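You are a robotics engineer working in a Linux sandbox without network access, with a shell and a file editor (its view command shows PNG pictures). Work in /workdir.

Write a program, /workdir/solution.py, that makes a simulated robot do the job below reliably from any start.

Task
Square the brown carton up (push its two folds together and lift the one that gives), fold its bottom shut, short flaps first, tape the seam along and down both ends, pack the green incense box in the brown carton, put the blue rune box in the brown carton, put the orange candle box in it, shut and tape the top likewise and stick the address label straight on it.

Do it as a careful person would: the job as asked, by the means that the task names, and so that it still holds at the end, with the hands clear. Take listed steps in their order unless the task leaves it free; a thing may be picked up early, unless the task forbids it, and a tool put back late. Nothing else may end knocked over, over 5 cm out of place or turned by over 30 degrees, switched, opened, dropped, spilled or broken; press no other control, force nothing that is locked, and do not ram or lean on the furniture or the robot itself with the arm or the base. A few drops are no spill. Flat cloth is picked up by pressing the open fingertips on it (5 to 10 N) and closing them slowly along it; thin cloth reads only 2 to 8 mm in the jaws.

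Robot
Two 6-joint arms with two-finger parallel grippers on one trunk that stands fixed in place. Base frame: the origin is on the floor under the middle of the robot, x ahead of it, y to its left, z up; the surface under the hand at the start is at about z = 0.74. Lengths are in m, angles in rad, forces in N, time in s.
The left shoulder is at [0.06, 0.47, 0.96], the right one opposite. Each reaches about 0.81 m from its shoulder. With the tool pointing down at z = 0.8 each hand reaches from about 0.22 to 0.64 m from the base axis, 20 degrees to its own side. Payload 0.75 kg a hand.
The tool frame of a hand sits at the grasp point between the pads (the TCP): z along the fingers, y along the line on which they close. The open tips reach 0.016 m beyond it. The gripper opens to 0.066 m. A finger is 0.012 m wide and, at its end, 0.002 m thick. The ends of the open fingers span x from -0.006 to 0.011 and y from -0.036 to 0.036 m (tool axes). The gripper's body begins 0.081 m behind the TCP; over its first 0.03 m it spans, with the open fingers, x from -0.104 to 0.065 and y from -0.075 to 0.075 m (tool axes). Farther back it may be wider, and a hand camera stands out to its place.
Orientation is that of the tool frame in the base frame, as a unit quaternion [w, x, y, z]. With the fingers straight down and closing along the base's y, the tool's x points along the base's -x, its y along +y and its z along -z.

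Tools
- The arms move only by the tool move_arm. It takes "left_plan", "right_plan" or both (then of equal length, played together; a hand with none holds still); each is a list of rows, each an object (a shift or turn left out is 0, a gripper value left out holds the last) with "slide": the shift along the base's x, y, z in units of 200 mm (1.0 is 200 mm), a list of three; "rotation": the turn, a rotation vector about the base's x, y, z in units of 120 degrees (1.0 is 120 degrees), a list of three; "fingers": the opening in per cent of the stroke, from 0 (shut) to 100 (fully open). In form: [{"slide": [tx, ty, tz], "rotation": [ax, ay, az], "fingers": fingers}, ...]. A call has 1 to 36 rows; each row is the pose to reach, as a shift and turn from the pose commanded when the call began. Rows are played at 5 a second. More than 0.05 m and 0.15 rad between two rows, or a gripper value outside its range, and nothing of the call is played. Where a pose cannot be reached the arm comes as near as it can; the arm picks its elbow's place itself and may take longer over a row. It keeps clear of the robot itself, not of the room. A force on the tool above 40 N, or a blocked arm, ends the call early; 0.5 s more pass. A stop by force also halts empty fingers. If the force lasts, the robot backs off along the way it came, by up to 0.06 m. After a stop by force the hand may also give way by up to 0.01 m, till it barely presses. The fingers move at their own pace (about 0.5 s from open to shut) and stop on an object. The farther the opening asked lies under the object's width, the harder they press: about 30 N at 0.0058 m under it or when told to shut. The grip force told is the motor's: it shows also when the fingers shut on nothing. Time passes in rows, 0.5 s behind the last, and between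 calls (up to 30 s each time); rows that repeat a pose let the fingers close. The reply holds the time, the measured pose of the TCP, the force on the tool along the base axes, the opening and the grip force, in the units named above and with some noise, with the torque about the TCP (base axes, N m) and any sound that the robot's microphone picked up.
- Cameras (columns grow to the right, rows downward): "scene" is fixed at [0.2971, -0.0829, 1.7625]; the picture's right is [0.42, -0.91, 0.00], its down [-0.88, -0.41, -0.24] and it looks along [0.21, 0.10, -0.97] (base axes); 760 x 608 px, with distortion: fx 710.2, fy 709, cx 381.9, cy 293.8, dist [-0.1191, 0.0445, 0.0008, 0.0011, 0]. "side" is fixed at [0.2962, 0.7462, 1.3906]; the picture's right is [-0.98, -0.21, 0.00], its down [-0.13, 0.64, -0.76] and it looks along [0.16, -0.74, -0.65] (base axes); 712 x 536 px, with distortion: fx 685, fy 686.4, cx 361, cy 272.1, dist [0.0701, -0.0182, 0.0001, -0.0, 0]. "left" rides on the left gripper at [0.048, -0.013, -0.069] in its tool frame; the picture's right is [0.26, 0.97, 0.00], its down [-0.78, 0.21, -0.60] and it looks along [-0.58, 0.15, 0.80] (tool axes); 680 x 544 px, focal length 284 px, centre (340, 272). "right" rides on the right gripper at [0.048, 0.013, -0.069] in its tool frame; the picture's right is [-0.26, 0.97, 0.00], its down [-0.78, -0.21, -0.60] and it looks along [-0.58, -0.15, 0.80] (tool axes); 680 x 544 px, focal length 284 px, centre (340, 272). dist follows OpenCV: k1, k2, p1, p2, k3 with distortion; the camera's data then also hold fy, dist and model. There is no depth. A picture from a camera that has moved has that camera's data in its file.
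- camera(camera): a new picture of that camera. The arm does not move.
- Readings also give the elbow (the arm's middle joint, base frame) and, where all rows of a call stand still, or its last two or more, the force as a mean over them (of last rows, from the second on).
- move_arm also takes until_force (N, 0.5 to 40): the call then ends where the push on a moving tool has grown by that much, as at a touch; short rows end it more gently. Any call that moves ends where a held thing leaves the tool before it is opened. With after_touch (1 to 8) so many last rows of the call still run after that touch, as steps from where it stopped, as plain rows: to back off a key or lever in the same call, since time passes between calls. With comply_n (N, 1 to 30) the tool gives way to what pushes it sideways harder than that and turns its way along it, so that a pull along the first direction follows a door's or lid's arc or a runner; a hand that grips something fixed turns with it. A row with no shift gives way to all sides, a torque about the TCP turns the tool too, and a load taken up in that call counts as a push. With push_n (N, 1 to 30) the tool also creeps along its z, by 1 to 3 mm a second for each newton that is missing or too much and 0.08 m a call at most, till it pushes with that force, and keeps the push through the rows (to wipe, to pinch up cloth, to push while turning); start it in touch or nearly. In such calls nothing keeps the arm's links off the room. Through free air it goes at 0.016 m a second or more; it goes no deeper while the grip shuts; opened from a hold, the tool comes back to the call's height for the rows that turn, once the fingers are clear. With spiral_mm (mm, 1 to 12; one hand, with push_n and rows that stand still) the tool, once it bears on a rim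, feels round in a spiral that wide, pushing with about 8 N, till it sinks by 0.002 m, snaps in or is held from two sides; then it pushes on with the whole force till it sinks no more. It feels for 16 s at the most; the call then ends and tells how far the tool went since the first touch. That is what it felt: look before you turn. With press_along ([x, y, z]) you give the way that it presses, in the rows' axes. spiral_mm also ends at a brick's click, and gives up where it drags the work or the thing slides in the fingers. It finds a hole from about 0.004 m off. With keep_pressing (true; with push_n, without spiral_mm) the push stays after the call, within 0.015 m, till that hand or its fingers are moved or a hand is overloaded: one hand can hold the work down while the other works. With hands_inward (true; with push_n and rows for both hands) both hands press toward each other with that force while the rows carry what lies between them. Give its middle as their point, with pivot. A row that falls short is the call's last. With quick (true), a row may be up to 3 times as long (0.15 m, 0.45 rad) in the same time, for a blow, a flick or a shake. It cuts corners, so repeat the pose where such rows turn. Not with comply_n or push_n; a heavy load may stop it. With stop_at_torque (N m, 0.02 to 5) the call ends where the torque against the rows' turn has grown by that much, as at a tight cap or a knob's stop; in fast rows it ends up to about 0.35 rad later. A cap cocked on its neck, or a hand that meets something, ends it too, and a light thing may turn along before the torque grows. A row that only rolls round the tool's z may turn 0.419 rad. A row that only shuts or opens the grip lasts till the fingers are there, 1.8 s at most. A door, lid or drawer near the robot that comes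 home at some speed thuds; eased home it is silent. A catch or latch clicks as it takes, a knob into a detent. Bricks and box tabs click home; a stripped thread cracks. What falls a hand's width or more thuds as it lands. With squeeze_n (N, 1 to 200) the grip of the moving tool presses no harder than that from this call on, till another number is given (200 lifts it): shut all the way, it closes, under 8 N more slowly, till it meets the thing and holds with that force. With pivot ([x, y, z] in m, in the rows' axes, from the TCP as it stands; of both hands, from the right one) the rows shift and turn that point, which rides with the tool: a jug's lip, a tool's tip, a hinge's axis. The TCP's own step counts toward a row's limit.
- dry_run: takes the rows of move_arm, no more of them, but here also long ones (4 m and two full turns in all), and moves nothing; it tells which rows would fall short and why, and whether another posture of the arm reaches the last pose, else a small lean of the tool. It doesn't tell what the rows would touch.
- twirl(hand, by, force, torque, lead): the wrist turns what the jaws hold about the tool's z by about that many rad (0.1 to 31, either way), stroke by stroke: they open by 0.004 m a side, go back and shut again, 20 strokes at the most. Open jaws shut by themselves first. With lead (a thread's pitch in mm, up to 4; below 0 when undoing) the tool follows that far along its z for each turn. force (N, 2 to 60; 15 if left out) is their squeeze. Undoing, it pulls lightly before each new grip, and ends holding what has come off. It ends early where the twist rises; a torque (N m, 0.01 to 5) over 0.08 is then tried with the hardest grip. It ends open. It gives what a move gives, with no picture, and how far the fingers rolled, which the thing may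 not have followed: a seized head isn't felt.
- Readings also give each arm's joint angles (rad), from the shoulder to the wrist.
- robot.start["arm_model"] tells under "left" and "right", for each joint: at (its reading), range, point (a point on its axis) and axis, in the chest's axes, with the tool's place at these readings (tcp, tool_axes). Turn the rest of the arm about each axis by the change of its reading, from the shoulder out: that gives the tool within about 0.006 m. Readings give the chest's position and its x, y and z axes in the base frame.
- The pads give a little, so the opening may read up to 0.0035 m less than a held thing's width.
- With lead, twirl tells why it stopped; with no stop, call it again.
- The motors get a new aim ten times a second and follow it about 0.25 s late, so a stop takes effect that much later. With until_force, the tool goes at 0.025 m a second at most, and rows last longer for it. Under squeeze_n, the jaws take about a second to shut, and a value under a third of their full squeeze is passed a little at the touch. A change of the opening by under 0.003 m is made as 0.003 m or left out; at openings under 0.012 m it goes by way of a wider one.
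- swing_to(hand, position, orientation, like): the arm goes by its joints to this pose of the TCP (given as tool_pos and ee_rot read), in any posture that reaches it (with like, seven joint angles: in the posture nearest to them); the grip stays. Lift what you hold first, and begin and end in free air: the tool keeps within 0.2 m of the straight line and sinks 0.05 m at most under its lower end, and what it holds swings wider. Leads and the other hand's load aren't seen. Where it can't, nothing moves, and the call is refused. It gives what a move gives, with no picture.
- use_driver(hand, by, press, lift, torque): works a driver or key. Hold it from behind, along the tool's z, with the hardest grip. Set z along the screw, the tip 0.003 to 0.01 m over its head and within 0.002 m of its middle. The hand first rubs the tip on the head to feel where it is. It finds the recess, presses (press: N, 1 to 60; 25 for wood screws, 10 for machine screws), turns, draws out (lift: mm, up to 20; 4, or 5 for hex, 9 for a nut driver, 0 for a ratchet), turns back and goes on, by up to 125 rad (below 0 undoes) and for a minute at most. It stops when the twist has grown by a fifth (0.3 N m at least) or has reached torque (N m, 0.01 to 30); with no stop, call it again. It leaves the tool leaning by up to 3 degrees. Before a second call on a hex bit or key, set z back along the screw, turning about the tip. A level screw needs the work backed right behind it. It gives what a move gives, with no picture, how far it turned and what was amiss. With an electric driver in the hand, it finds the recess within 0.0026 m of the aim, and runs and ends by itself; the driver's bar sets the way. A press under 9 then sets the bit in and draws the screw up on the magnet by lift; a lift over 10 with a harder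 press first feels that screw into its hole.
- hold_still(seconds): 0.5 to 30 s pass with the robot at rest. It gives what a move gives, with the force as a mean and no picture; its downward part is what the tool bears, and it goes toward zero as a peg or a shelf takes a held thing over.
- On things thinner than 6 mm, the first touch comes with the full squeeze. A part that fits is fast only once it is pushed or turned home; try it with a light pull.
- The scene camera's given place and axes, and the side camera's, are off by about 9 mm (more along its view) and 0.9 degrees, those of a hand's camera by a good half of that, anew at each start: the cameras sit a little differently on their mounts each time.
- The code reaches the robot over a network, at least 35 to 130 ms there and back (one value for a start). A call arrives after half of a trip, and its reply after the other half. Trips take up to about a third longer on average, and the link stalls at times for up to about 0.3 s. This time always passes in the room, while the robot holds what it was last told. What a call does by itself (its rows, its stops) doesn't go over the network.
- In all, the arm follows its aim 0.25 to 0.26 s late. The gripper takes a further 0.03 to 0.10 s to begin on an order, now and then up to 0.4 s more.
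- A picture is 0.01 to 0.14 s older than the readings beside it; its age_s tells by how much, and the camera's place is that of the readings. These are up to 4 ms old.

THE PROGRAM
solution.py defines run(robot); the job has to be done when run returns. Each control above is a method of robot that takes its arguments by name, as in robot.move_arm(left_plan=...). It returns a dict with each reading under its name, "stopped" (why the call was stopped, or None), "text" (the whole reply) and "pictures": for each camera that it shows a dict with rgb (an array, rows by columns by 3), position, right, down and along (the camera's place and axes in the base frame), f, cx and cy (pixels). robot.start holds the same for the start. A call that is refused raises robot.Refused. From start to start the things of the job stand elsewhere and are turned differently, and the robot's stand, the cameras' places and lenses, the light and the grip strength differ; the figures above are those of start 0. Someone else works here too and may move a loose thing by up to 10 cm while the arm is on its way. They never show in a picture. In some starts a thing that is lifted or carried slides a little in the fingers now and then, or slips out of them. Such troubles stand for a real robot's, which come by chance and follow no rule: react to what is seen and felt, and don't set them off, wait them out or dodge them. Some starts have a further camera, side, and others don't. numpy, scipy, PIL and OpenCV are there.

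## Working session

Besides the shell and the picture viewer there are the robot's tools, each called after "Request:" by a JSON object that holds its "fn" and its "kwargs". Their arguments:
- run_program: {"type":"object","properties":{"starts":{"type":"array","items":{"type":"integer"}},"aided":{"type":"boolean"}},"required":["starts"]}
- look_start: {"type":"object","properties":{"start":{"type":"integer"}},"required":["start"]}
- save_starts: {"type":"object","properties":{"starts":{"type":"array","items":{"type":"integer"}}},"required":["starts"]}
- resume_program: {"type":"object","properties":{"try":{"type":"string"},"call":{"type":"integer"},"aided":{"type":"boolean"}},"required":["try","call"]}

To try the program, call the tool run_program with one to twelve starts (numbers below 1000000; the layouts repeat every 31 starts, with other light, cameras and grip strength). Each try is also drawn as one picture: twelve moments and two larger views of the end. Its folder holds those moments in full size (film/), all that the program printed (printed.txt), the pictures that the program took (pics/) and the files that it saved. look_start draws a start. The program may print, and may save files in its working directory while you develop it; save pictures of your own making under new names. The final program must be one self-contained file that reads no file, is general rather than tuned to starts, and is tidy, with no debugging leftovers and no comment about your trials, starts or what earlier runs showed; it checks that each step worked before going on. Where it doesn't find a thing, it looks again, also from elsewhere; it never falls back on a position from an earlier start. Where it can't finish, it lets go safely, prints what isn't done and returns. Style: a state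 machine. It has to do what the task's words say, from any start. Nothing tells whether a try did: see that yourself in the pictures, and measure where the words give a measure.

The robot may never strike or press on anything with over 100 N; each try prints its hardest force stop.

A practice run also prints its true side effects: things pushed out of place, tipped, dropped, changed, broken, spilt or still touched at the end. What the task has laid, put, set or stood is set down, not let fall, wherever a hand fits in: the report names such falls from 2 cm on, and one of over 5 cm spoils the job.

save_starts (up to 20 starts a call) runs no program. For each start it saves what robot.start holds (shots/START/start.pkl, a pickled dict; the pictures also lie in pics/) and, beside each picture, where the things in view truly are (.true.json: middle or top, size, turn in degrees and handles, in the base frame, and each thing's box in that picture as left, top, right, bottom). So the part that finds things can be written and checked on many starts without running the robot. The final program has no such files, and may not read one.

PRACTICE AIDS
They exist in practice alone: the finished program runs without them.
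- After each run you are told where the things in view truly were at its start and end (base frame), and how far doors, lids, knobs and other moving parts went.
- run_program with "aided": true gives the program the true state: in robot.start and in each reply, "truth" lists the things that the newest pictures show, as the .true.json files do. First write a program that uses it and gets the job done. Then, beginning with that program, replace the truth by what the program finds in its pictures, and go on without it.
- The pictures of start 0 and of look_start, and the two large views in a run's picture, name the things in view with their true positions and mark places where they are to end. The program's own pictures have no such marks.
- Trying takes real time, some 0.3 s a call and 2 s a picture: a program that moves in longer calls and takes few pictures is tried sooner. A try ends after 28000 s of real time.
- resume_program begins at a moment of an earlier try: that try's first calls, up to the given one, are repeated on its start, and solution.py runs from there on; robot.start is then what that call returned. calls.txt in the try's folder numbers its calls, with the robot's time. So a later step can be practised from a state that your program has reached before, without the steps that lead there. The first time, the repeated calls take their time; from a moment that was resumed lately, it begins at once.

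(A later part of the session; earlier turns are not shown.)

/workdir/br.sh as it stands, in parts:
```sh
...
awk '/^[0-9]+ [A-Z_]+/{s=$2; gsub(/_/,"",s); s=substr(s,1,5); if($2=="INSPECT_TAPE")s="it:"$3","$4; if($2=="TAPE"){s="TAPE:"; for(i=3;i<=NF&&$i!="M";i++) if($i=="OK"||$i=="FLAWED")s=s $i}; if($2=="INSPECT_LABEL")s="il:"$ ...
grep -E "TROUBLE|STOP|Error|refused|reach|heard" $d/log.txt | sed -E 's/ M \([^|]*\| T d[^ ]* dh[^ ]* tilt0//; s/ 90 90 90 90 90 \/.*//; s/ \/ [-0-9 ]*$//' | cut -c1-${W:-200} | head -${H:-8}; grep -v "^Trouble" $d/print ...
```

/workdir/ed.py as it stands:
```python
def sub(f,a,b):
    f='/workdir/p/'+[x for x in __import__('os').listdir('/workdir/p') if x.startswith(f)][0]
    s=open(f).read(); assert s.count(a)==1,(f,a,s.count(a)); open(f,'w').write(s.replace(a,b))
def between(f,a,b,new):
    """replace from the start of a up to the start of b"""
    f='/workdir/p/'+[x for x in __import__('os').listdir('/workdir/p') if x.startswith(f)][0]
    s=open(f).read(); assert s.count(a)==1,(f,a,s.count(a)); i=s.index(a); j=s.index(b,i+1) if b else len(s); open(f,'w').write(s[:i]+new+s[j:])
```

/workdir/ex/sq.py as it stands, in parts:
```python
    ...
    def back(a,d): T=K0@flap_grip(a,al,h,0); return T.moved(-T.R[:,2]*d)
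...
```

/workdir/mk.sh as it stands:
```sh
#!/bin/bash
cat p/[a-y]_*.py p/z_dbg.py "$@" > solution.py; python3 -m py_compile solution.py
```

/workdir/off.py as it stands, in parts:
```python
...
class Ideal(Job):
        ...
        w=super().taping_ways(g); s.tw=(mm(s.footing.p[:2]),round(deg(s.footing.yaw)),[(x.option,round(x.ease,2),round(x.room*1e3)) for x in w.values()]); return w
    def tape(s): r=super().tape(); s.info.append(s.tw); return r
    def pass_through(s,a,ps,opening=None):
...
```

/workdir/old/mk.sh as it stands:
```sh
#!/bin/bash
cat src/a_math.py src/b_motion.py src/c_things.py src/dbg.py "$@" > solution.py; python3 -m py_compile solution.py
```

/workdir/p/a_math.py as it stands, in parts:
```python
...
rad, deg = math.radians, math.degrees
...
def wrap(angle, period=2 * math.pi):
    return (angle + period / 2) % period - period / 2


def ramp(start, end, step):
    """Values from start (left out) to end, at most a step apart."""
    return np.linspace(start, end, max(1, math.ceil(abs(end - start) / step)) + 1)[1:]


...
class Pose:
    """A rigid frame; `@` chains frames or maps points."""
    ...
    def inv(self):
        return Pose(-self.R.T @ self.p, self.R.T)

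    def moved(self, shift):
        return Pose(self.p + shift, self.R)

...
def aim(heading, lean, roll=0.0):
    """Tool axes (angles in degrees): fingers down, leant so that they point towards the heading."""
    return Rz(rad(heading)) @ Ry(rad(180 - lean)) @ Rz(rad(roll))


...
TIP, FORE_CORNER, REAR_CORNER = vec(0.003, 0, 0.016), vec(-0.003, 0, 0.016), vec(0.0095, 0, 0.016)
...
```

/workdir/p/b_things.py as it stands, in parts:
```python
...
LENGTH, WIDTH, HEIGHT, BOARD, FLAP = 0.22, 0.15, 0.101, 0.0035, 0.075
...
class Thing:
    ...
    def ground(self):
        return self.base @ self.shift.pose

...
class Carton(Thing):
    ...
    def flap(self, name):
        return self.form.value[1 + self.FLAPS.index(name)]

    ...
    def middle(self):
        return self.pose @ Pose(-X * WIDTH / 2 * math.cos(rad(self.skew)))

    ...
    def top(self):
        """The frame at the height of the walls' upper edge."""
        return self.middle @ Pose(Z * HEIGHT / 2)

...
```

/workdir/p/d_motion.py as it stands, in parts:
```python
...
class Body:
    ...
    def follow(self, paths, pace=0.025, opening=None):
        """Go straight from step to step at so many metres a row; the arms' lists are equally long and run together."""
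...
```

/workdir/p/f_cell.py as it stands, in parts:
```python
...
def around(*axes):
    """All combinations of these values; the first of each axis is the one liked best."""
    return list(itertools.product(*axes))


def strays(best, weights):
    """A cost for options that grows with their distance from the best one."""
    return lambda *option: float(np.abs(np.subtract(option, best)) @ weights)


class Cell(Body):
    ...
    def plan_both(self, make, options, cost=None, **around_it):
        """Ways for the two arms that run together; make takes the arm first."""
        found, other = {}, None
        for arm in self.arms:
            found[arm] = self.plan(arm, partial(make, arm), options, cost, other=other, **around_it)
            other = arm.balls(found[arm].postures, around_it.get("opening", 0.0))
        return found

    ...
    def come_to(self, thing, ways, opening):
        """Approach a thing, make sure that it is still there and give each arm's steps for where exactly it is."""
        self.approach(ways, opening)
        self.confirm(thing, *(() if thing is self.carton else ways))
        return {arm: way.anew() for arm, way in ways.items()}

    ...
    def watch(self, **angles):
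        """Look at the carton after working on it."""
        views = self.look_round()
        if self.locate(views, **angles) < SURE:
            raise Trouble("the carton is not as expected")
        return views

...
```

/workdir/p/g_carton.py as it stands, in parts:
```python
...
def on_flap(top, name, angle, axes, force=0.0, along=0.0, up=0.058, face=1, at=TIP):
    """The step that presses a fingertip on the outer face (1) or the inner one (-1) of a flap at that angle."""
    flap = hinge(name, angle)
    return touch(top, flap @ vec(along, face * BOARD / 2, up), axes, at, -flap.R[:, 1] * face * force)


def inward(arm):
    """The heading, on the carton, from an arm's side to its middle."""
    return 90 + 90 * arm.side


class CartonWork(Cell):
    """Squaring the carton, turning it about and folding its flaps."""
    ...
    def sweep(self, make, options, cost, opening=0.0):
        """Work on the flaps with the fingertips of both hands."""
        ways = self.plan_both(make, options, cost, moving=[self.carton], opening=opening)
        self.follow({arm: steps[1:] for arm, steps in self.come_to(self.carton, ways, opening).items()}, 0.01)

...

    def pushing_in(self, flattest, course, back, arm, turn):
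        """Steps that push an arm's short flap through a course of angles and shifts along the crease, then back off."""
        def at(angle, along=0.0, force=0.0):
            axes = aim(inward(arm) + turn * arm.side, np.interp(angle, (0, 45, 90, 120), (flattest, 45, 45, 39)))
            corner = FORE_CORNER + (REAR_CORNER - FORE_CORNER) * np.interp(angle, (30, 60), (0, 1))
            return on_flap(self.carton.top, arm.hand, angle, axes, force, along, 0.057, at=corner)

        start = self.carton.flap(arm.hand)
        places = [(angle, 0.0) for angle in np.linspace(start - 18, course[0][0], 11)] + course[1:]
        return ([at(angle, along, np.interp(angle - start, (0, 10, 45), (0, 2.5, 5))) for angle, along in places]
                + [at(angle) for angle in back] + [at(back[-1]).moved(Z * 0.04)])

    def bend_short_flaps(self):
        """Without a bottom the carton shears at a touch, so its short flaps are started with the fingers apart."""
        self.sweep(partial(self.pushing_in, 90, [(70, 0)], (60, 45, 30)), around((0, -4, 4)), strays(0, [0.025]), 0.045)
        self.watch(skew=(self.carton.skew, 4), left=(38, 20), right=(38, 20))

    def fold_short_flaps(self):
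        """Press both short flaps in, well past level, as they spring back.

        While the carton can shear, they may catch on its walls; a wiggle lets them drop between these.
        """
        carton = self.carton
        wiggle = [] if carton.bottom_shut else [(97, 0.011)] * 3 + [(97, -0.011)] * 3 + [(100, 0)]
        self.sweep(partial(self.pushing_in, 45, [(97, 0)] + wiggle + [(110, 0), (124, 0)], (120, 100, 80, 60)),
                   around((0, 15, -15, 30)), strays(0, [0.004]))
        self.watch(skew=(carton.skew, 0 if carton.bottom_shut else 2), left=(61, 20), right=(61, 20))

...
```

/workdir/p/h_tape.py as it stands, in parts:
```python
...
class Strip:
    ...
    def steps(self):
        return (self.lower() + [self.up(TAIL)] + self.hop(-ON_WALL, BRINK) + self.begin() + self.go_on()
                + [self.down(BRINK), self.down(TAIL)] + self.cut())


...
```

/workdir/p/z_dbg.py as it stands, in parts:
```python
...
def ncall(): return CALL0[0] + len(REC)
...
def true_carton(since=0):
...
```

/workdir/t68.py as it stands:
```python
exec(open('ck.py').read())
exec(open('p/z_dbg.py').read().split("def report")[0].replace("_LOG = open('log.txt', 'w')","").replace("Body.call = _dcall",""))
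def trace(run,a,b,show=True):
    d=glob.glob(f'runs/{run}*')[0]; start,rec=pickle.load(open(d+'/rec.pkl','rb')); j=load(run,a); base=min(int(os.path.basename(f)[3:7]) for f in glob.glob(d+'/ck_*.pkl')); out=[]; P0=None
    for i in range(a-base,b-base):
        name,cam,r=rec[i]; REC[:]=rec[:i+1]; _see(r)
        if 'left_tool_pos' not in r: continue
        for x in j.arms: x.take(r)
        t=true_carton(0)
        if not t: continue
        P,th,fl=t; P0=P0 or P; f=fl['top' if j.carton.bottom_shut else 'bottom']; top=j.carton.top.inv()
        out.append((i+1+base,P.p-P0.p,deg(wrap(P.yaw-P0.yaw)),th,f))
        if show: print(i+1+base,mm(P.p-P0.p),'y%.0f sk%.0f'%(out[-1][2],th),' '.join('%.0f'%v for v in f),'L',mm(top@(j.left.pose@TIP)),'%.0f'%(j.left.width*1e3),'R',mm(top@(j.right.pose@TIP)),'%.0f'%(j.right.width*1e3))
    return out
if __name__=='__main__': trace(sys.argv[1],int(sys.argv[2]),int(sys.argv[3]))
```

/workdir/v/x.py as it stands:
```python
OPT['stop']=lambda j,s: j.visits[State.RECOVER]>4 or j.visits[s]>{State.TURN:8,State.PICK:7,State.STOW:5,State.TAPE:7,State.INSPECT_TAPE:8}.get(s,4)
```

View /tmp/m.png

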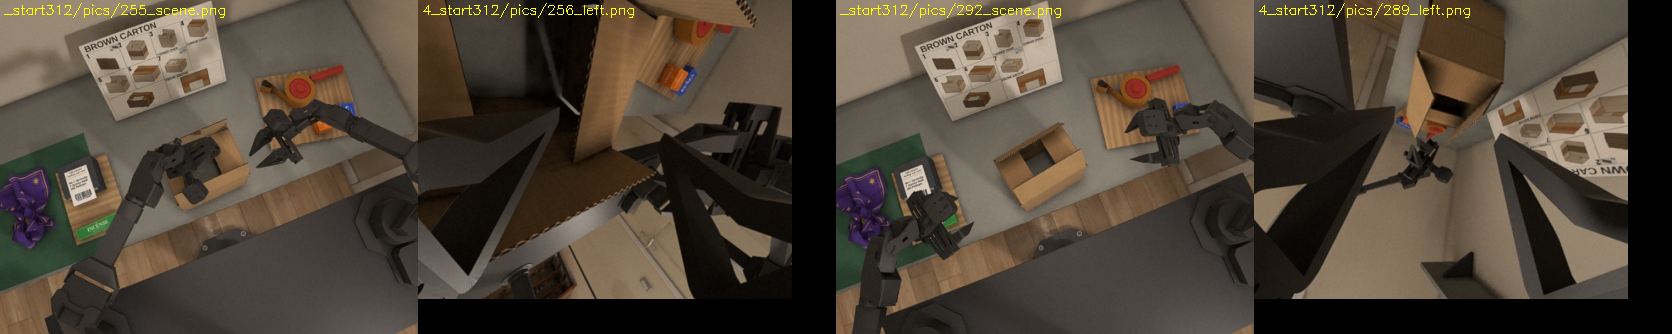

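```bash
cd /workdir; export OMP_NUM_THREADS=1 OPENBLAS_NUM_THREADS=1; for r in 121_start234 121_start243 123_start245 120_start231 123_start241 123_start246; do d=$(ls -d runs/1[12]*_start${r#*start} | head -1); grep -E "^[0-9]+ (STAND|TRUE_UP|BEND|SHORT_FLAPS|LONG_FLAPS)" $d/log.txt | awk '$1<330' | sed -E 's/ (cf|w)[0-9.]+//g; s/ M \([^)]*\)//; s/ T d[^ ]* dh[^ ]* tilt0//; s/ \/.*//' | tr '\n' ';' | cut -c1-520; echo " <- $d"; done
```

```text
104 STAND h89 87 -7 -9 1 0 | 86 -9 -9 1 0;124 TRUE_UP h90 87 -7 -9 1 0 | 87 -9 -9 1 0;146 BEND h90 90 32 32 1 0 | 91 32 31 1 0;160 SHORT_FLAPS h91 90 50 50 1 0 | 90 51 51 1 1;174 SHORT_FLAPS h94 88 51 55 1 0 | 87 51 55 1 1;188 LONG_FLAPS h97 90 87 87 35 26 | 90 85 86 36 26;
 <- runs/121_start234
101 STAND h92 86 -9 -8 0 1 | 87 -8 -9 1 0;121 TRUE_UP h91 87 -9 -9 1 1 | 88 -8 -9 1 0;141 BEND h92 87 32 31 1 1 | 87 31 30 1 0;154 SHORT_FLAPS h96 87 51 67 1 1 | 87 50 66 1 -0;168 SHORT_FLAPS h96 87 51 67 1 1 | 87 52 66 0 -1;182 LONG_FLAPS h99 90 87 87 37 26 | 90 85 86 37 25;
 <- runs/121_start243
146 STAND h91 84 -9 -10 0 1 | 85 -8 -10 0 0;168 TRUE_UP h91 87 -10 -10 -0 1 | 88 -9 -10 0 0;188 BEND h92 88 31 33 -0 1 | 88 30 31 0 0;201 SHORT_FLAPS h91 89 52 53 -0 1 | 89 52 51 1 -0;214 SHORT_FLAPS h92 87 51 53 -0 1 | 87 53 52 1 -0;228 LONG_FLAPS TROUBLE #256 the left hand has missed its flap ['fold_long_flaps', 'take'] last0.74 h92 90 87 87 65 1 | 92 86 89 61 1;279 LONG_FLAPS h92 90 87 87 33 32 | 90 85 85 34 32;
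 <- runs/123_start245
101 STAND h93 86 -9 -10 1 -0 | 86 -8 -10 1 0;121 TRUE_UP h93 84 -10 -9 1 0 | 84 -9 -10 1 0;142 BEND h92 90 30 32 1 0 | 90 31 31 1 0;155 SHORT_FLAPS h94 90 63 52 1 0 | 91 64 53 -1 0;169 SHORT_FLAPS h95 88 63 53 1 0 | 88 64 54 -0 1;182 LONG_FLAPS h96 90 87 87 35 34 | 90 86 85 35 33;
 <- runs/113_start231
100 STAND h91 86 -9 -8 -0 0 | 87 -9 -9 1 0;122 TRUE_UP h91 88 -9 -8 -0 0 | 89 -9 -9 1 0;144 BEND h91 89 31 31 -0 0 | 89 30 31 1 0;158 SHORT_FLAPS h93 87 65 63 -0 0 | 87 64 62 -2 -1;171 LONG_FLAPS h92 90 87 87 34 31 | 90 86 85 36 32;
 <- runs/123_start241
99 STAND h90 85 -9 -9 -2 0 | 85 -9 -9 1 0;120 TRUE_UP h90 88 -9 -9 0 0 | 89 -9 -9 1 0;142 BEND h91 89 31 31 0 0 | 89 30 31 1 0;155 SHORT_FLAPS h93 87 59 63 0 0 | 87 60 64 -2 -1;169 LONG_FLAPS h95 90 87 87 37 26 | 90 85 86 38 26;
 <- runs/123_start246
```

```bash
cd /workdir; export OMP_NUM_THREADS=1 OPENBLAS_NUM_THREADS=1; for x in "123_start245 201 214" "123_start245 214 228" "121_start234 160 174" "121_start243 154 168" "123_start241 158 171" "123_start246 155 169"; do echo $x; python3 t68.py $x | awk '{split($10,a,","); z=a[3]+0; if(z<60 && $11<5) print}' | tail -3 | cut -c1-90; done
```

```text
123_start245 201 214
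203 (-0,0,-0) y0 sk88 30 31 0 0 L (105,-2,51) 0 R (-100,3,48) 0
204 (-0,0,-0) y0 sk88 30 31 0 0 L (104,-1,50) 0 R (-100,2,49) 0
205 (-0,0,-0) y0 sk88 30 31 0 0 L (105,0,48) 0 R (-104,0,47) 0
123_start245 214 228
217 (-0,0,-0) y-0 sk89 52 51 1 -0 L (84,-0,42) 0 R (-83,-3,42) 0
218 (-0,0,-0) y-0 sk89 52 51 1 -0 L (83,-0,42) 0 R (-84,-0,39) 0
219 (-0,0,-0) y-0 sk89 52 51 1 -0 L (83,-0,42) 0 R (-83,1,42) 0
121_start234 160 174
163 (0,0,0) y-0 sk91 32 31 1 0 L (103,-0,48) 0 R (-103,0,47) 0
164 (0,0,0) y-0 sk91 32 31 1 0 L (103,-0,49) 0 R (-103,-0,46) 0
165 (0,0,0) y-0 sk91 32 31 1 0 L (104,-0,48) 0 R (-104,1,48) 0
121_start243 154 168
157 (-0,-0,-0) y-0 sk87 31 30 1 0 L (103,-0,49) 0 R (-102,-0,49) 0
158 (-0,-0,-0) y-0 sk87 31 30 1 0 L (103,-0,49) 0 R (-104,0,47) 0
159 (-0,-0,-0) y-0 sk87 31 30 1 0 L (104,-0,49) 0 R (-104,0,47) 0
123_start241 158 171
160 (-0,0,-0) y0 sk89 30 31 1 0 L (106,-2,50) 0 R (-104,3,48) 0
161 (0,0,-0) y0 sk89 30 31 1 0 L (106,-1,48) 0 R (-102,0,49) 0
162 (-0,0,-0) y0 sk89 30 31 1 0 L (104,0,48) 0 R (-105,-1,49) 0
123_start246 155 169
158 (0,-0,-0) y0 sk89 30 31 1 0 L (105,0,48) 0 R (-102,-1,49) 0
159 (0,-0,-0) y0 sk89 30 31 1 0 L (105,0,48) 0 R (-106,0,47) 0
160 (0,-0,-0) y0 sk89 30 31 1 0 L (105,0,48) 0 R (-106,2,47) 0
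```

```bash
cd /workdir; export OMP_NUM_THREADS=1 OPENBLAS_NUM_THREADS=1; python3 t68.py 123_start245 201 214 | tail -4 | cut -c1-90; python3 t68.py 123_start241 158 171 | tail -4 | cut -c1-90; cat res.sh; ls v | tr '\n' ' ' | cut -c1-600; cat v/tt.py | head -20 | cut -c1-250
```

```text
205 (-0,0,-0) y0 sk88 30 31 0 0 L (105,0,48) 0 R (-104,0,47) 0
209 (9,-1,-0) y0 sk89 52 51 1 -0 L (61,1,70) 0 R (-61,0,72) 0
210 (9,-1,0) y0 sk89 52 51 1 -0 L (213,65,163) 66 R (-61,0,73) 0
212 (9,-1,-0) y0 sk89 52 51 1 -0 L (214,66,162) 66 R (-206,75,161) 66
162 (-0,0,-0) y0 sk89 30 31 1 0 L (104,0,48) 0 R (-105,-1,49) 0
166 (3,-5,-0) y2 sk87 64 62 -2 -1 L (57,-1,71) 0 R (-62,-2,70) 0
167 (3,-5,-0) y2 sk87 64 62 -2 -1 L (209,67,162) 66 R (-62,-2,71) 0
169 (3,-5,-0) y2 sk87 64 62 -2 -1 L (210,68,161) 66 R (-207,76,159) 66
#!/bin/bash
# res.sh RUN CALL [python lines]: build a solution that goes on from a checkpoint
f=$(ls runs/$1*/ck_$(printf %04d $2)_*.pkl | head -1); echo $f
python3 -c "
import sys,zlib,base64; print('RESUME =',repr(base64.b64encode(zlib.compress(open('$f','rb').read())).decode()))" > v/res.py
shift; shift; for l in "$@"; do if [ -f "$l" ]; then cat "$l"; else echo "$l"; fi; done >> v/res.py
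./mk.sh v/res.py
007_start37_cams.pkl 007_start6_cams.pkl 008_start0_cams.pkl 008_start16_cams.pkl 008_start20_cams.pkl a.png dr.py e.py fine.py fs.py ft.py lay.png lay0.pkl lay1.pkl lay10.pkl lay11.pkl lay12.pkl lay13.pkl lay14.pkl lay15.pkl lay16.pkl lay17.pkl lay18.pkl lay19.pkl lay2.pkl lay20.pkl lay21.pkl lay22.pkl lay23.pkl lay24.pkl lay25.pkl lay26.pkl lay27.pkl lay28.pkl lay29.pkl lay3.pkl lay30.pkl lay4.pkl lay5.pkl lay6.pkl lay7.pkl lay8.pkl lay9.pkl m.png m1.png m2.png o.png o.py o1.txt o2.txt one.py res.py sf.py t3.py tt.py tx.py ty.py x.py x1.py z.png 
import sys as _sys
_fo = Body.follow
TT = {'all': False, 'line': []}
def _dfo(j, paths, *a, **k):
    h = len(j.heard); _fo(j, paths, *a, **k); f = _sys._getframe(1)
    if f.f_code.co_name != 'go' or j.right.thing is not j.gun: return
    a = j.right; U = j.carton.top.inv(); g = TRUTH.get('red tape gun'); tc = true_carton(0); M = U @ a.pose @ a.grasp; F = f.f_back
    while F.f_code.co_name != 'tape': F = F.f_back
    s = j.heard[h:].replace('rip', 'r').replace('snap', 'S').replace(', ', '')
    if not g: r = F.f_locals['roller'](); TT['line'].append(f"{r[0]*1e3:.0f},{r[2]*1e3:.0f}{s}"); return
    c, hd = U @ vec(*g['centre']), U @ vec(*g['handles'][0]); d, m = c - hd, M.R @ vec(0.094, 0.018, 0); th = wrap(math.atan2(d[0], d[2]) - math.atan2(m[0], m[2]))
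    r = c + Ry(th) @ M.R @ vec(0.141, -0.05, 0); r[1] += (d - m)[1] * 1.5; car = U @ tc[0].p + Z * 0.0505 if tc else np.zeros(3); r = r - car
    if TT['all']: log('   ', f.f_back.f_lineno % 100, f"c{mm(car[:2])} w{a.width * 1e3:.1f} est{mm(F.f_locals['roller']())} true{mm(r)} {deg(th):.0f}", s)
    TT['line'].append(f"{r[0]*1e3:.0f},{r[2]*1e3:.0f}" + (f"/{deg(th):.0f}" if abs(th) > 0.06 else '') + s)
Body.follow = _dfo
_wrap(TapeWork, 'taping_ways', lambda j, r, g: TW.__setitem__(0, r['tape'].option))
TW = [0]
_wrap(TapeWork, 'tape', lambda j, r, *a: (log('   ', TW[0], ' '.join(TT['line'])), TT['line'].clear()))
```

```bash
cd /workdir; cat > v/sw.py <<'E'
def _line(j):
    t = true_carton(0)
    if not t: return '?'
    P, th, fl = t; U = (P @ Pose(Z * HEIGHT / 2)).inv()
    return f"c{mm((j.carton.middle.inv() @ P.p)[:2])}y{deg(wrap(P.yaw - j.carton.ground.yaw)):.0f} sk{th:.1f} " + ' '.join('%.0f' % v for v in fl['bottom']) + ' ' + ' '.join(f"{mm(U @ (a.pose @ TIP))}e{mm(j.carton.top.R.T @ (a.pose @ TIP - a.aim @ TIP))}" for a in j.arms)
def _sweep(self, make, options, cost, opening=0.0):
    ways = self.plan_both(make, options, cost, moving=[self.carton], opening=opening)
    paths = self.come_to(self.carton, ways, opening); n = len(paths[self.left]); cuts = [1] + list(range(7, n - 3)) + [n]
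    for a, b in zip(cuts, cuts[1:]):
        self.follow({arm: steps[a:b] for arm, steps in paths.items()}, 0.01); log('  ', b - 1, _line(self))
CartonWork.sweep = _sweep
OPT['stop'] = lambda j, s: ncall() > CALL0[0]
E
./res.sh 123_start245 201 v/sw.py
```

```text
runs/123_start245/ck_0201_SHORT_FLAPS.pkl
```

Request:
{"fn": "resume_program", "kwargs": {"try": "123_start245", "call": 201, "aided": true}}

```text
start 245: the program ran to its end; ended at 442 s after 28 calls; force stops 0; side effects: none; picture: runs/125_start245/film.png
truly, at the start (base frame, m): green incense box middle [0.309, 0.33, 0.762], turned -88.0 degrees; brown carton inside top [0.326, -0.002, 0.818], turned -6.0 degrees; blue rune box middle [0.309, -0.597, 0.765], turned -5.0 degrees; orange candle box middle [0.294, -0.497, 0.774], turned 6.0 degrees; address label middle [0.444, 0.329, 0.824], turned -91.0 degrees; red tape gun middle [0.44, -0.478, 0.778], turned 100.0 degrees; tape gun board middle [0.379, -0.477, 0.744], turned 0.0 degrees; brown carton left top flap middle [0.306, 0.13, 0.748], turned to 0.0 degrees (shut 90.0, open 0.0); brown carton left wall middle [0.296, 0.046, 0.748], turned to 2.0 degrees (shut 90.0, open 0.0); brown carton front top flap middle [0.341, 0.13, 0.742], turned to 0.0 degrees (shut 90.0, open 0.0); brown carton back bottom flap middle [0.47, -0.063, 0.751], turned to 0.0 degrees (shut 90.0, open 0.0); brown carton right bottom flap middle [0.506, -0.063, 0.744], turned to -0.0 degrees (shut 90.0, open 0.0); brown carton left bottom flap middle [0.287, -0.039, 0.748], turned to 0.0 degrees (shut 90.0, open 0.0); brown carton front bottom flap middle [0.321, -0.046, 0.742], turned to 0.0 degrees (shut 90.0, open 0.0); brown carton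 back top flap middle [0.49, 0.114, 0.751], turned to 0.0 degrees (shut 90.0, open 0.0); brown carton back wall middle [0.48, 0.025, 0.751], turned to 178.0 degrees (shut 90.0, open 0.0)
truly, at the end (base frame, m): brown carton middle [0.352, 0.008, 0.866], turned -87.0 degrees; green incense box middle [0.309, 0.33, 0.762], turned -88.0 degrees; brown carton inside top [0.428, 0.012, 0.911], turned -87.0 degrees; blue rune box middle [0.309, -0.597, 0.765], turned -5.0 degrees; orange candle box middle [0.294, -0.497, 0.774], turned 6.0 degrees; address label middle [0.444, 0.329, 0.824], turned -91.0 degrees; brown carton left bottom flap middle [0.423, 0.085, 0.928], turned to 66.5 degrees (shut 90.0, open 0.0); brown carton right bottom flap middle [0.434, -0.072, 0.934], turned to 56.2 degrees (shut 90.0, open 0.0); brown carton front bottom flap middle [0.351, 0.008, 0.955], turned to -1.2 degrees (shut 90.0, open 0.0); brown carton left wall middle [0.423, 0.12, 0.866], turned to 87.3 degrees (shut 90.0, open 0.0); brown carton right wall middle [0.434, -0.104, 0.866], turned to 87.3 degrees (shut 90.0, open 0.0); brown carton back bottom flap middle [0.506, 0.009, 0.955], turned to -1.5 degrees (shut 90.0, open 0.0); brown carton left top flap middle [0.423, 0.12, 0.782], turned to 0.0 degrees (shut 90.0, open 0.0); brown carton right top flap middle [0.434, -0.103, 0.782], turned to 0.1 degrees (shut 90.0, open 0.0); brown carton back wall middle [0.505, 0.009, 0.866], turned to 92.7 degrees (shut 90.0, open 0.0); label feeder middle [0.47, 0.328, 0.786], turned -91.0 degrees
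truly, parts that move: brown carton left top flap turns from 90 (shut) to 0 (open) degrees: 0 at the start, 0 to 0 on the way, 0 at the end; brown carton left wall turns from 90 (shut) to 0 (open) degrees: 2 at the start, 2 to 109.6 on the way, 87.3 at the end; brown carton front top flap turns from 90 (shut) to 0 (open) degrees: 0 at the start, -1 to 1.8 on the way, 0.8 at the end; brown carton back bottom flap turns from 90 (shut) to 0 (open) degrees: 0 at the start, -3.2 to 0.5 on the way, -1.5 at the end; brown carton right bottom flap turns from 90 (shut) to 0 (open) degrees: -0 at the start, -23.4 to 97.8 on the way, 56.2 at the end; brown carton left bottom flap turns from 90 (shut) to 0 (open) degrees: 0 at the start, -22.2 to 125.1 on the way, 66.5 at the end; brown carton front bottom flap turns from 90 (shut) to 0 (open) degrees: 0 at the start, -1.8 to 1 on the way, -1.2 at the end; brown carton back top flap turns from 90 (shut) to 0 (open) degrees: 0 at the start, -2 to 0.8 on the way, 0.2 at the end
```

```bash
cd /workdir; cat $(ls -d runs/*/ | sort | tail -1)log.txt | cut -c1-150
```

```text
   6 c(-1,-5)y1 sk86.9 63 64 -1 -1 (63,2,26)e(6,-2,-3) (-62,3,25)e(-6,-4,-3)
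   7 c(-1,-6)y2 sk86.9 72 70 -2 -1 (61,2,19)e(6,-3,-2) (-58,2,20)e(-5,-6,-0)
   8 c(-1,-6)y2 sk87.3 82 80 -2 -1 (58,1,11)e(5,-3,-2) (-55,2,11)e(-5,-5,-1)
   9 c(-2,-5)y2 sk87.5 92 89 -2 -1 (52,5,2)e(1,1,-2) (-54,2,3)e(-5,-4,-2)
   10 c(-1,-7)y1 sk87.4 100 89 -2 -1 (53,5,-5)e(2,-1,-1) (-54,2,2)e(-5,-6,6)
   11 c(-1,-4)y-2 sk89.8 101 90 -2 -3 (51,-2,-6)e(-0,4,-2) (-55,5,2)e(-6,-9,6)
   12 c(-1,-4)y-2 sk89.8 101 90 -2 -3 (51,-2,-6)e(-0,4,-2) (-55,5,2)e(-6,-8,6)
   13 c(-1,-4)y-2 sk89.8 101 90 -2 -3 (51,-2,-6)e(-0,4,-2) (-55,5,2)e(-6,-8,6)
   14 c(9,-5)y3 sk87.4 102 92 -1 -1 (49,6,-7)e(8,-8,-3) (-57,2,-0)e(2,5,4)
   15 c(9,-5)y3 sk87.4 102 92 -2 -1 (49,6,-7)e(8,-8,-3) (-57,2,-0)e(3,5,4)
   16 c(9,-5)y3 sk87.4 102 92 -2 -1 (49,6,-7)e(8,-8,-3) (-57,2,-0)e(2,5,4)
   17 c(9,-5)y3 sk87.4 103 96 -2 -2 (45,4,-10)e(3,0,-3) (-63,4,-3)e(-4,-4,4)
   18 c(9,-7)y3 sk87.4 111 96 0 -2 (46,4,-19)e(2,-0,-2) (-65,1,-4)e(-3,-9,13)
   19 c(9,-7)y3 sk87.4 125 97 1 -2 (53,4,-33)e(3,0,-3) (-67,-0,-4)e(1,-10,25)
   20 c(9,-7)y3 sk87.4 118 98 1 -2 (47,4,-26)e(-0,-0,-0) (-68,0,-4)e(-2,-10,22)
   24 c(10,-4)y3 sk87.3 66 56 -1 -2 (51,4,71)e(2,2,-0) (-70,8,69)e(-2,0,-2)
201 SHORT_FLAPS cf0.78 w0.94 M (426,6,866) h93 87 65 55 -0 1 | T d(-3,-2,0) dh-0.3 tilt0 87 66 56 -1 -2 / 0 0 1 0
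calls 229 cpu 3
```

```bash
cd /workdir; cat > e1.py <<'E'
from ed import *
between('g','    def pushing_in(','    def bend_short_flaps','''    def pushing_in(self, flattest, end, back, arm, turn):
        """Steps that push an arm's short flap in to an angle, then back off through other angles.

        Near level it is pressed close to its crease, which keeps the hand's body clear of the long flaps.
        """
        def at(angle, moment=0.0):
            axes = aim(inward(arm) + turn * arm.side, np.interp(angle, (0, 45, 90, 120), (flattest, 45, 45, 39)))
            corner = FORE_CORNER + (REAR_CORNER - FORE_CORNER) * np.interp(angle, (30, 60), (0, 1))
            up = np.interp(angle, (55, 90), (0.057, 0.042))
            return on_flap(self.carton.top, arm.hand, angle, axes, moment / up, 0, up, at=corner)

        start = self.carton.flap(arm.hand)
        angles = np.r_[start - 18, ramp(start - 18, end, 10), end]
        return ([at(angle, np.interp(angle - start, (0, 10, 45), (0, 0.14, 0.285))) for angle in angles]
                + [at(angle) for angle in back] + [at(back[-1]).moved(Z * 0.04)])

''')
sub('g','partial(self.pushing_in, 90, [(70, 0)], (60, 45, 30))','partial(self.pushing_in, 90, 70, (60, 45, 30))')
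between('g','    def fold_short_flaps(self):','        self.watch(skew=(carton.skew, 0 if','''    def fold_short_flaps(self):
        """Press both short flaps in, well past level, as they spring back."""
        carton = self.carton
        self.sweep(partial(self.pushing_in, 45, 124, (120, 100, 80, 60)), around((0, 15, -15, 30)), strays(0, [0.004]))
''')
E
python3 e1.py; sed -i 's/cuts = .*/cuts = [1] + list(range(7, n - 4)) + [n]/' v/sw.py; ./res.sh 123_start245 201 v/sw.py
```

```text
runs/123_start245/ck_0201_SHORT_FLAPS.pkl
```

Request:
{"fn": "resume_program", "kwargs": {"try": "123_start245", "call": 201, "aided": true}}

```text
start 245: the program ran to its end; ended at 425 s after 9 calls; force stops 0; side effects: none; picture: runs/126_start245/film.png
truly, at the start (base frame, m): green incense box middle [0.309, 0.33, 0.762], turned -88.0 degrees; brown carton inside top [0.326, -0.002, 0.818], turned -6.0 degrees; blue rune box middle [0.309, -0.597, 0.765], turned -5.0 degrees; orange candle box middle [0.294, -0.497, 0.774], turned 6.0 degrees; address label middle [0.444, 0.329, 0.824], turned -91.0 degrees; red tape gun middle [0.44, -0.478, 0.778], turned 100.0 degrees; tape gun board middle [0.379, -0.477, 0.744], turned 0.0 degrees; brown carton left top flap middle [0.306, 0.13, 0.748], turned to 0.0 degrees (shut 90.0, open 0.0); brown carton left wall middle [0.296, 0.046, 0.748], turned to 2.0 degrees (shut 90.0, open 0.0); brown carton front top flap middle [0.341, 0.13, 0.742], turned to 0.0 degrees (shut 90.0, open 0.0); brown carton back bottom flap middle [0.47, -0.063, 0.751], turned to 0.0 degrees (shut 90.0, open 0.0); brown carton right bottom flap middle [0.506, -0.063, 0.744], turned to -0.0 degrees (shut 90.0, open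 0.0); brown carton left bottom flap middle [0.287, -0.039, 0.748], turned to 0.0 degrees (shut 90.0, open 0.0); brown carton front bottom flap middle [0.321, -0.046, 0.742], turned to 0.0 degrees (shut 90.0, open 0.0); brown carton back top flap middle [0.49, 0.114, 0.751], turned to 0.0 degrees (shut 90.0, open 0.0); brown carton back wall middle [0.48, 0.025, 0.751], turned to 178.0 degrees (shut 90.0, open 0.0)
truly, at the end (base frame, m): brown carton middle [0.349, 0.001, 0.866], turned -89.0 degrees; green incense box middle [0.309, 0.33, 0.762], turned -88.0 degrees; brown carton inside top [0.426, 0.002, 0.911], turned -89.0 degrees; blue rune box middle [0.309, -0.597, 0.765], turned -5.0 degrees; orange candle box middle [0.294, -0.497, 0.774], turned 6.0 degrees; address label middle [0.444, 0.329, 0.824], turned -91.0 degrees; brown carton left bottom flap middle [0.424, 0.093, 0.946], turned to 30.0 degrees (shut 90.0, open 0.0); brown carton right bottom flap middle [0.429, -0.092, 0.946], turned to 30.9 degrees (shut 90.0, open 0.0); brown carton front bottom flap middle [0.35, 0.001, 0.955], turned to 0.5 degrees (shut 90.0, open 0.0); brown carton left wall middle [0.424, 0.112, 0.866], turned to 88.3 degrees (shut 90.0, open 0.0); brown carton right wall middle [0.429, -0.111, 0.866], turned to 88.3 degrees (shut 90.0, open 0.0); brown carton back bottom flap middle [0.503, 0.0, 0.955], turned to 0.4 degrees (shut 90.0, open 0.0); brown carton left top flap middle [0.424, 0.112, 0.782], turned to 0.0 degrees (shut 90.0, open 0.0); brown carton right top flap middle [0.429, -0.111, 0.782], turned to 0.1 degrees (shut 90.0, open 0.0); brown carton back wall middle [0.503, 0.0, 0.866], turned to 91.7 degrees (shut 90.0, open 0.0); label feeder middle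 [0.47, 0.328, 0.786], turned -91.0 degrees
truly, parts that move: brown carton left top flap turns from 90 (shut) to 0 (open) degrees: 0 at the start, 0 to 0 on the way, 0 at the end; brown carton left wall turns from 90 (shut) to 0 (open) degrees: 2 at the start, 2 to 88.3 on the way, 88.3 at the end; brown carton front top flap turns from 90 (shut) to 0 (open) degrees: 0 at the start, 0 to 1.8 on the way, 1.8 at the end; brown carton back bottom flap turns from 90 (shut) to 0 (open) degrees: 0 at the start, 0 to 0.4 on the way, 0.4 at the end; brown carton right bottom flap turns from 90 (shut) to 0 (open) degrees: -0 at the start, -0 to 30.9 on the way, 30.9 at the end; brown carton left bottom flap turns from 90 (shut) to 0 (open) degrees: 0 at the start, 0 to 30 on the way, 30 at the end; brown carton front bottom flap turns from 90 (shut) to 0 (open) degrees: 0 at the start, 0 to 0.5 on the way, 0.5 at the end; brown carton back top flap turns from 90 (shut) to 0 (open) degrees: 0 at the start, 0 to 0 on the way, 0 at the end
Trouble as I tried to fold the short flaps: operands could not be broadcast together with remapped shapes [original->remapped]: (55,50,3)  and requested shape (52,50,3)
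```

```bash
cd /workdir; cat $(ls -d runs/*/ | sort | tail -1)log.txt | cut -c1-150
```

```text
201 RECOVER M (424,-2,866) h91 88 30 33 -0 2 | T d(-3,-3,0) dh0.1 tilt0 88 30 31 0 0 / 0 0 2 1
calls 210 cpu 8
```

```bash
cd /workdir; export OMP_NUM_THREADS=1 OPENBLAS_NUM_THREADS=1; cat > e1.py <<'E'
from ed import *
sub('g','angles = np.r_[start - 18, ramp(start - 18, end, 10), end]','angles = np.linspace(start - 18, end, 13)')
E
python3 e1.py; sed -i 's/def tape(s): r=super().tape();/def tape(s,*a): r=super().tape(*a);/' off.py; python3 off.py 28 6; ./res.sh 123_start245 201 v/sw.py
```

```text
28 DONE 36 61s set()
6 DONE 35 62s set()
runs/123_start245/ck_0201_SHORT_FLAPS.pkl
```

Request:
{"fn": "resume_program", "kwargs": {"try": "123_start245", "call": 201, "aided": true}}

```text
start 245: the program ran to its end; ended at 435 s after 20 calls; force stops 0; side effects: none; picture: runs/127_start245/film.png
truly, at the start (base frame, m): green incense box middle [0.309, 0.33, 0.762], turned -88.0 degrees; brown carton inside top [0.326, -0.002, 0.818], turned -6.0 degrees; blue rune box middle [0.309, -0.597, 0.765], turned -5.0 degrees; orange candle box middle [0.294, -0.497, 0.774], turned 6.0 degrees; address label middle [0.444, 0.329, 0.824], turned -91.0 degrees; red tape gun middle [0.44, -0.478, 0.778], turned 100.0 degrees; tape gun board middle [0.379, -0.477, 0.744], turned 0.0 degrees; brown carton left top flap middle [0.306, 0.13, 0.748], turned to 0.0 degrees (shut 90.0, open 0.0); brown carton left wall middle [0.296, 0.046, 0.748], turned to 2.0 degrees (shut 90.0, open 0.0); brown carton front top flap middle [0.341, 0.13, 0.742], turned to 0.0 degrees (shut 90.0, open 0.0); brown carton back bottom flap middle [0.47, -0.063, 0.751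], turned to 0.0 degrees (shut 90.0, open 0.0); brown carton right bottom flap middle [0.506, -0.063, 0.744], turned to -0.0 degrees (shut 90.0, open 0.0); brown carton left bottom flap middle [0.287, -0.039, 0.748], turned to 0.0 degrees (shut 90.0, open 0.0); brown carton front bottom flap middle [0.321, -0.046, 0.742], turned to 0.0 degrees (shut 90.0, open 0.0); brown carton back top flap middle [0.49, 0.114, 0.751], turned to 0.0 degrees (shut 90.0, open 0.0); brown carton back wall middle [0.48, 0.025, 0.751], turned to 178.0 degrees (shut 90.0, open 0.0)
truly, at the end (base frame, m): brown carton middle [0.35, 0.0, 0.866], turned -89.0 degrees; green incense box middle [0.309, 0.33, 0.762], turned -88.0 degrees; brown carton inside top [0.427, 0.001, 0.911], turned -89.0 degrees; blue rune box middle [0.309, -0.597, 0.765], turned -5.0 degrees; orange candle box middle [0.294, -0.497, 0.774], turned 6.0 degrees; address label middle [0.444, 0.329, 0.824], turned -91.0 degrees; brown carton left bottom flap middle [0.424, 0.074, 0.927], turned to 68.2 degrees (shut 90.0, open 0.0); brown carton right bottom flap middle [0.43, -0.079, 0.928], turned to 66.6 degrees (shut 90.0, open 0.0); brown carton front bottom flap middle [0.349, 0.0, 0.955], turned to -1.5 degrees (shut 90.0, open 0.0); brown carton left wall middle [0.425, 0.11, 0.866], turned to 87.4 degrees (shut 90.0, open 0.0); brown carton right wall middle [0.43, -0.114, 0.866], turned to 87.4 degrees (shut 90.0, open 0.0); brown carton back bottom flap middle [0.505, -0.003, 0.955], turned to -1.5 degrees (shut 90.0, open 0.0); brown carton left top flap middle [0.425, 0.11, 0.782], turned to 0.0 degrees (shut 90.0, open 0.0); brown carton right top flap middle [0.429, -0.114, 0.782], turned to 0.1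 degrees (shut 90.0, open 0.0); label feeder middle [0.47, 0.328, 0.786], turned -91.0 degrees; brown carton back wall middle [0.504, -0.003, 0.866], turned to 92.6 degrees (shut 90.0, open 0.0)
truly, parts that move: brown carton left top flap turns from 90 (shut) to 0 (open) degrees: 0 at the start, 0 to 0 on the way, 0 at the end; brown carton left wall turns from 90 (shut) to 0 (open) degrees: 2 at the start, 2 to 88.3 on the way, 87.4 at the end; brown carton front top flap turns from 90 (shut) to 0 (open) degrees: 0 at the start, 0 to 3 on the way, 1.8 at the end; brown carton back bottom flap turns from 90 (shut) to 0 (open) degrees: 0 at the start, -1.7 to 0.4 on the way, -1.5 at the end; brown carton right bottom flap turns from 90 (shut) to 0 (open) degrees: -0 at the start, -0 to 129.2 on the way, 66.6 at the end; brown carton left bottom flap turns from 90 (shut) to 0 (open) degrees: 0 at the start, 0 to 130.8 on the way, 68.2 at the end; brown carton front bottom flap turns from 90 (shut) to 0 (open) degrees: 0 at the start, -1.6 to 0.5 on the way, -1.5 at the end; brown carton back top flap turns from 90 (shut) to 0 (open) degrees: 0 at the start, -0.2 to 0.8 on the way, -0.1 at the end
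```

```bash
cd /workdir; cat $(ls -d runs/*/ | sort | tail -1)log.txt | cut -c1-150
```

```text
   6 c(-1,-5)y2 sk86.6 67 67 -2 -2 (64,2,22)e(4,-1,0) (-63,3,21)e(-4,-4,0)
   7 c(-1,-3)y1 sk87.0 76 75 -2 -2 (62,2,16)e(0,0,2) (-61,3,14)e(-0,-1,2)
   8 c(-1,-2)y1 sk87.4 90 86 -2 -2 (62,2,5)e(-2,2,-1) (-63,5,5)e(1,1,-0)
   9 c(-1,-2)y1 sk87.4 105 98 -2 -2 (67,3,-6)e(1,3,-5) (-66,4,-5)e(-2,-0,-3)
   10 c(-1,-2)y1 sk87.4 113 108 -2 -2 (68,1,-11)e(1,0,-3) (-70,1,-11)e(-4,-3,-3)
   11 c(-1,-2)y1 sk87.4 122 118 -2 -2 (71,-1,-17)e(2,-1,-2) (-72,-1,-18)e(-5,-5,-3)
   12 c(-1,-2)y1 sk87.4 131 129 -2 -2 (74,-1,-22)e(2,-1,-1) (-76,2,-25)e(-5,-3,-4)
   17 c(-0,-3)y1 sk87.4 68 67 -2 -2 (62,1,69)e(1,-1,-1) (-62,3,69)e(-2,-2,-1)
201 SHORT_FLAPS cf0.77 w0.93 M (424,-4,866) h91 87 67 66 -0 1 | T d(-3,-2,0) dh-0.3 tilt0 87 68 67 -2 -2 / 0 0 2 -0
calls 221 cpu 3
```

```bash
cd /workdir; cat > e1.py <<'E'
from ed import *
sub('g','partial(self.pushing_in, 45, 124, (120, 100, 80, 60))','partial(self.pushing_in, 45, 121, (115, 100, 80, 60))')
sub('g','left=(61, 20), right=(61, 20))','left=(63, 20), right=(63, 20))')
E
python3 e1.py; ./mk.sh v/x.py
```

```text
(no output)
```

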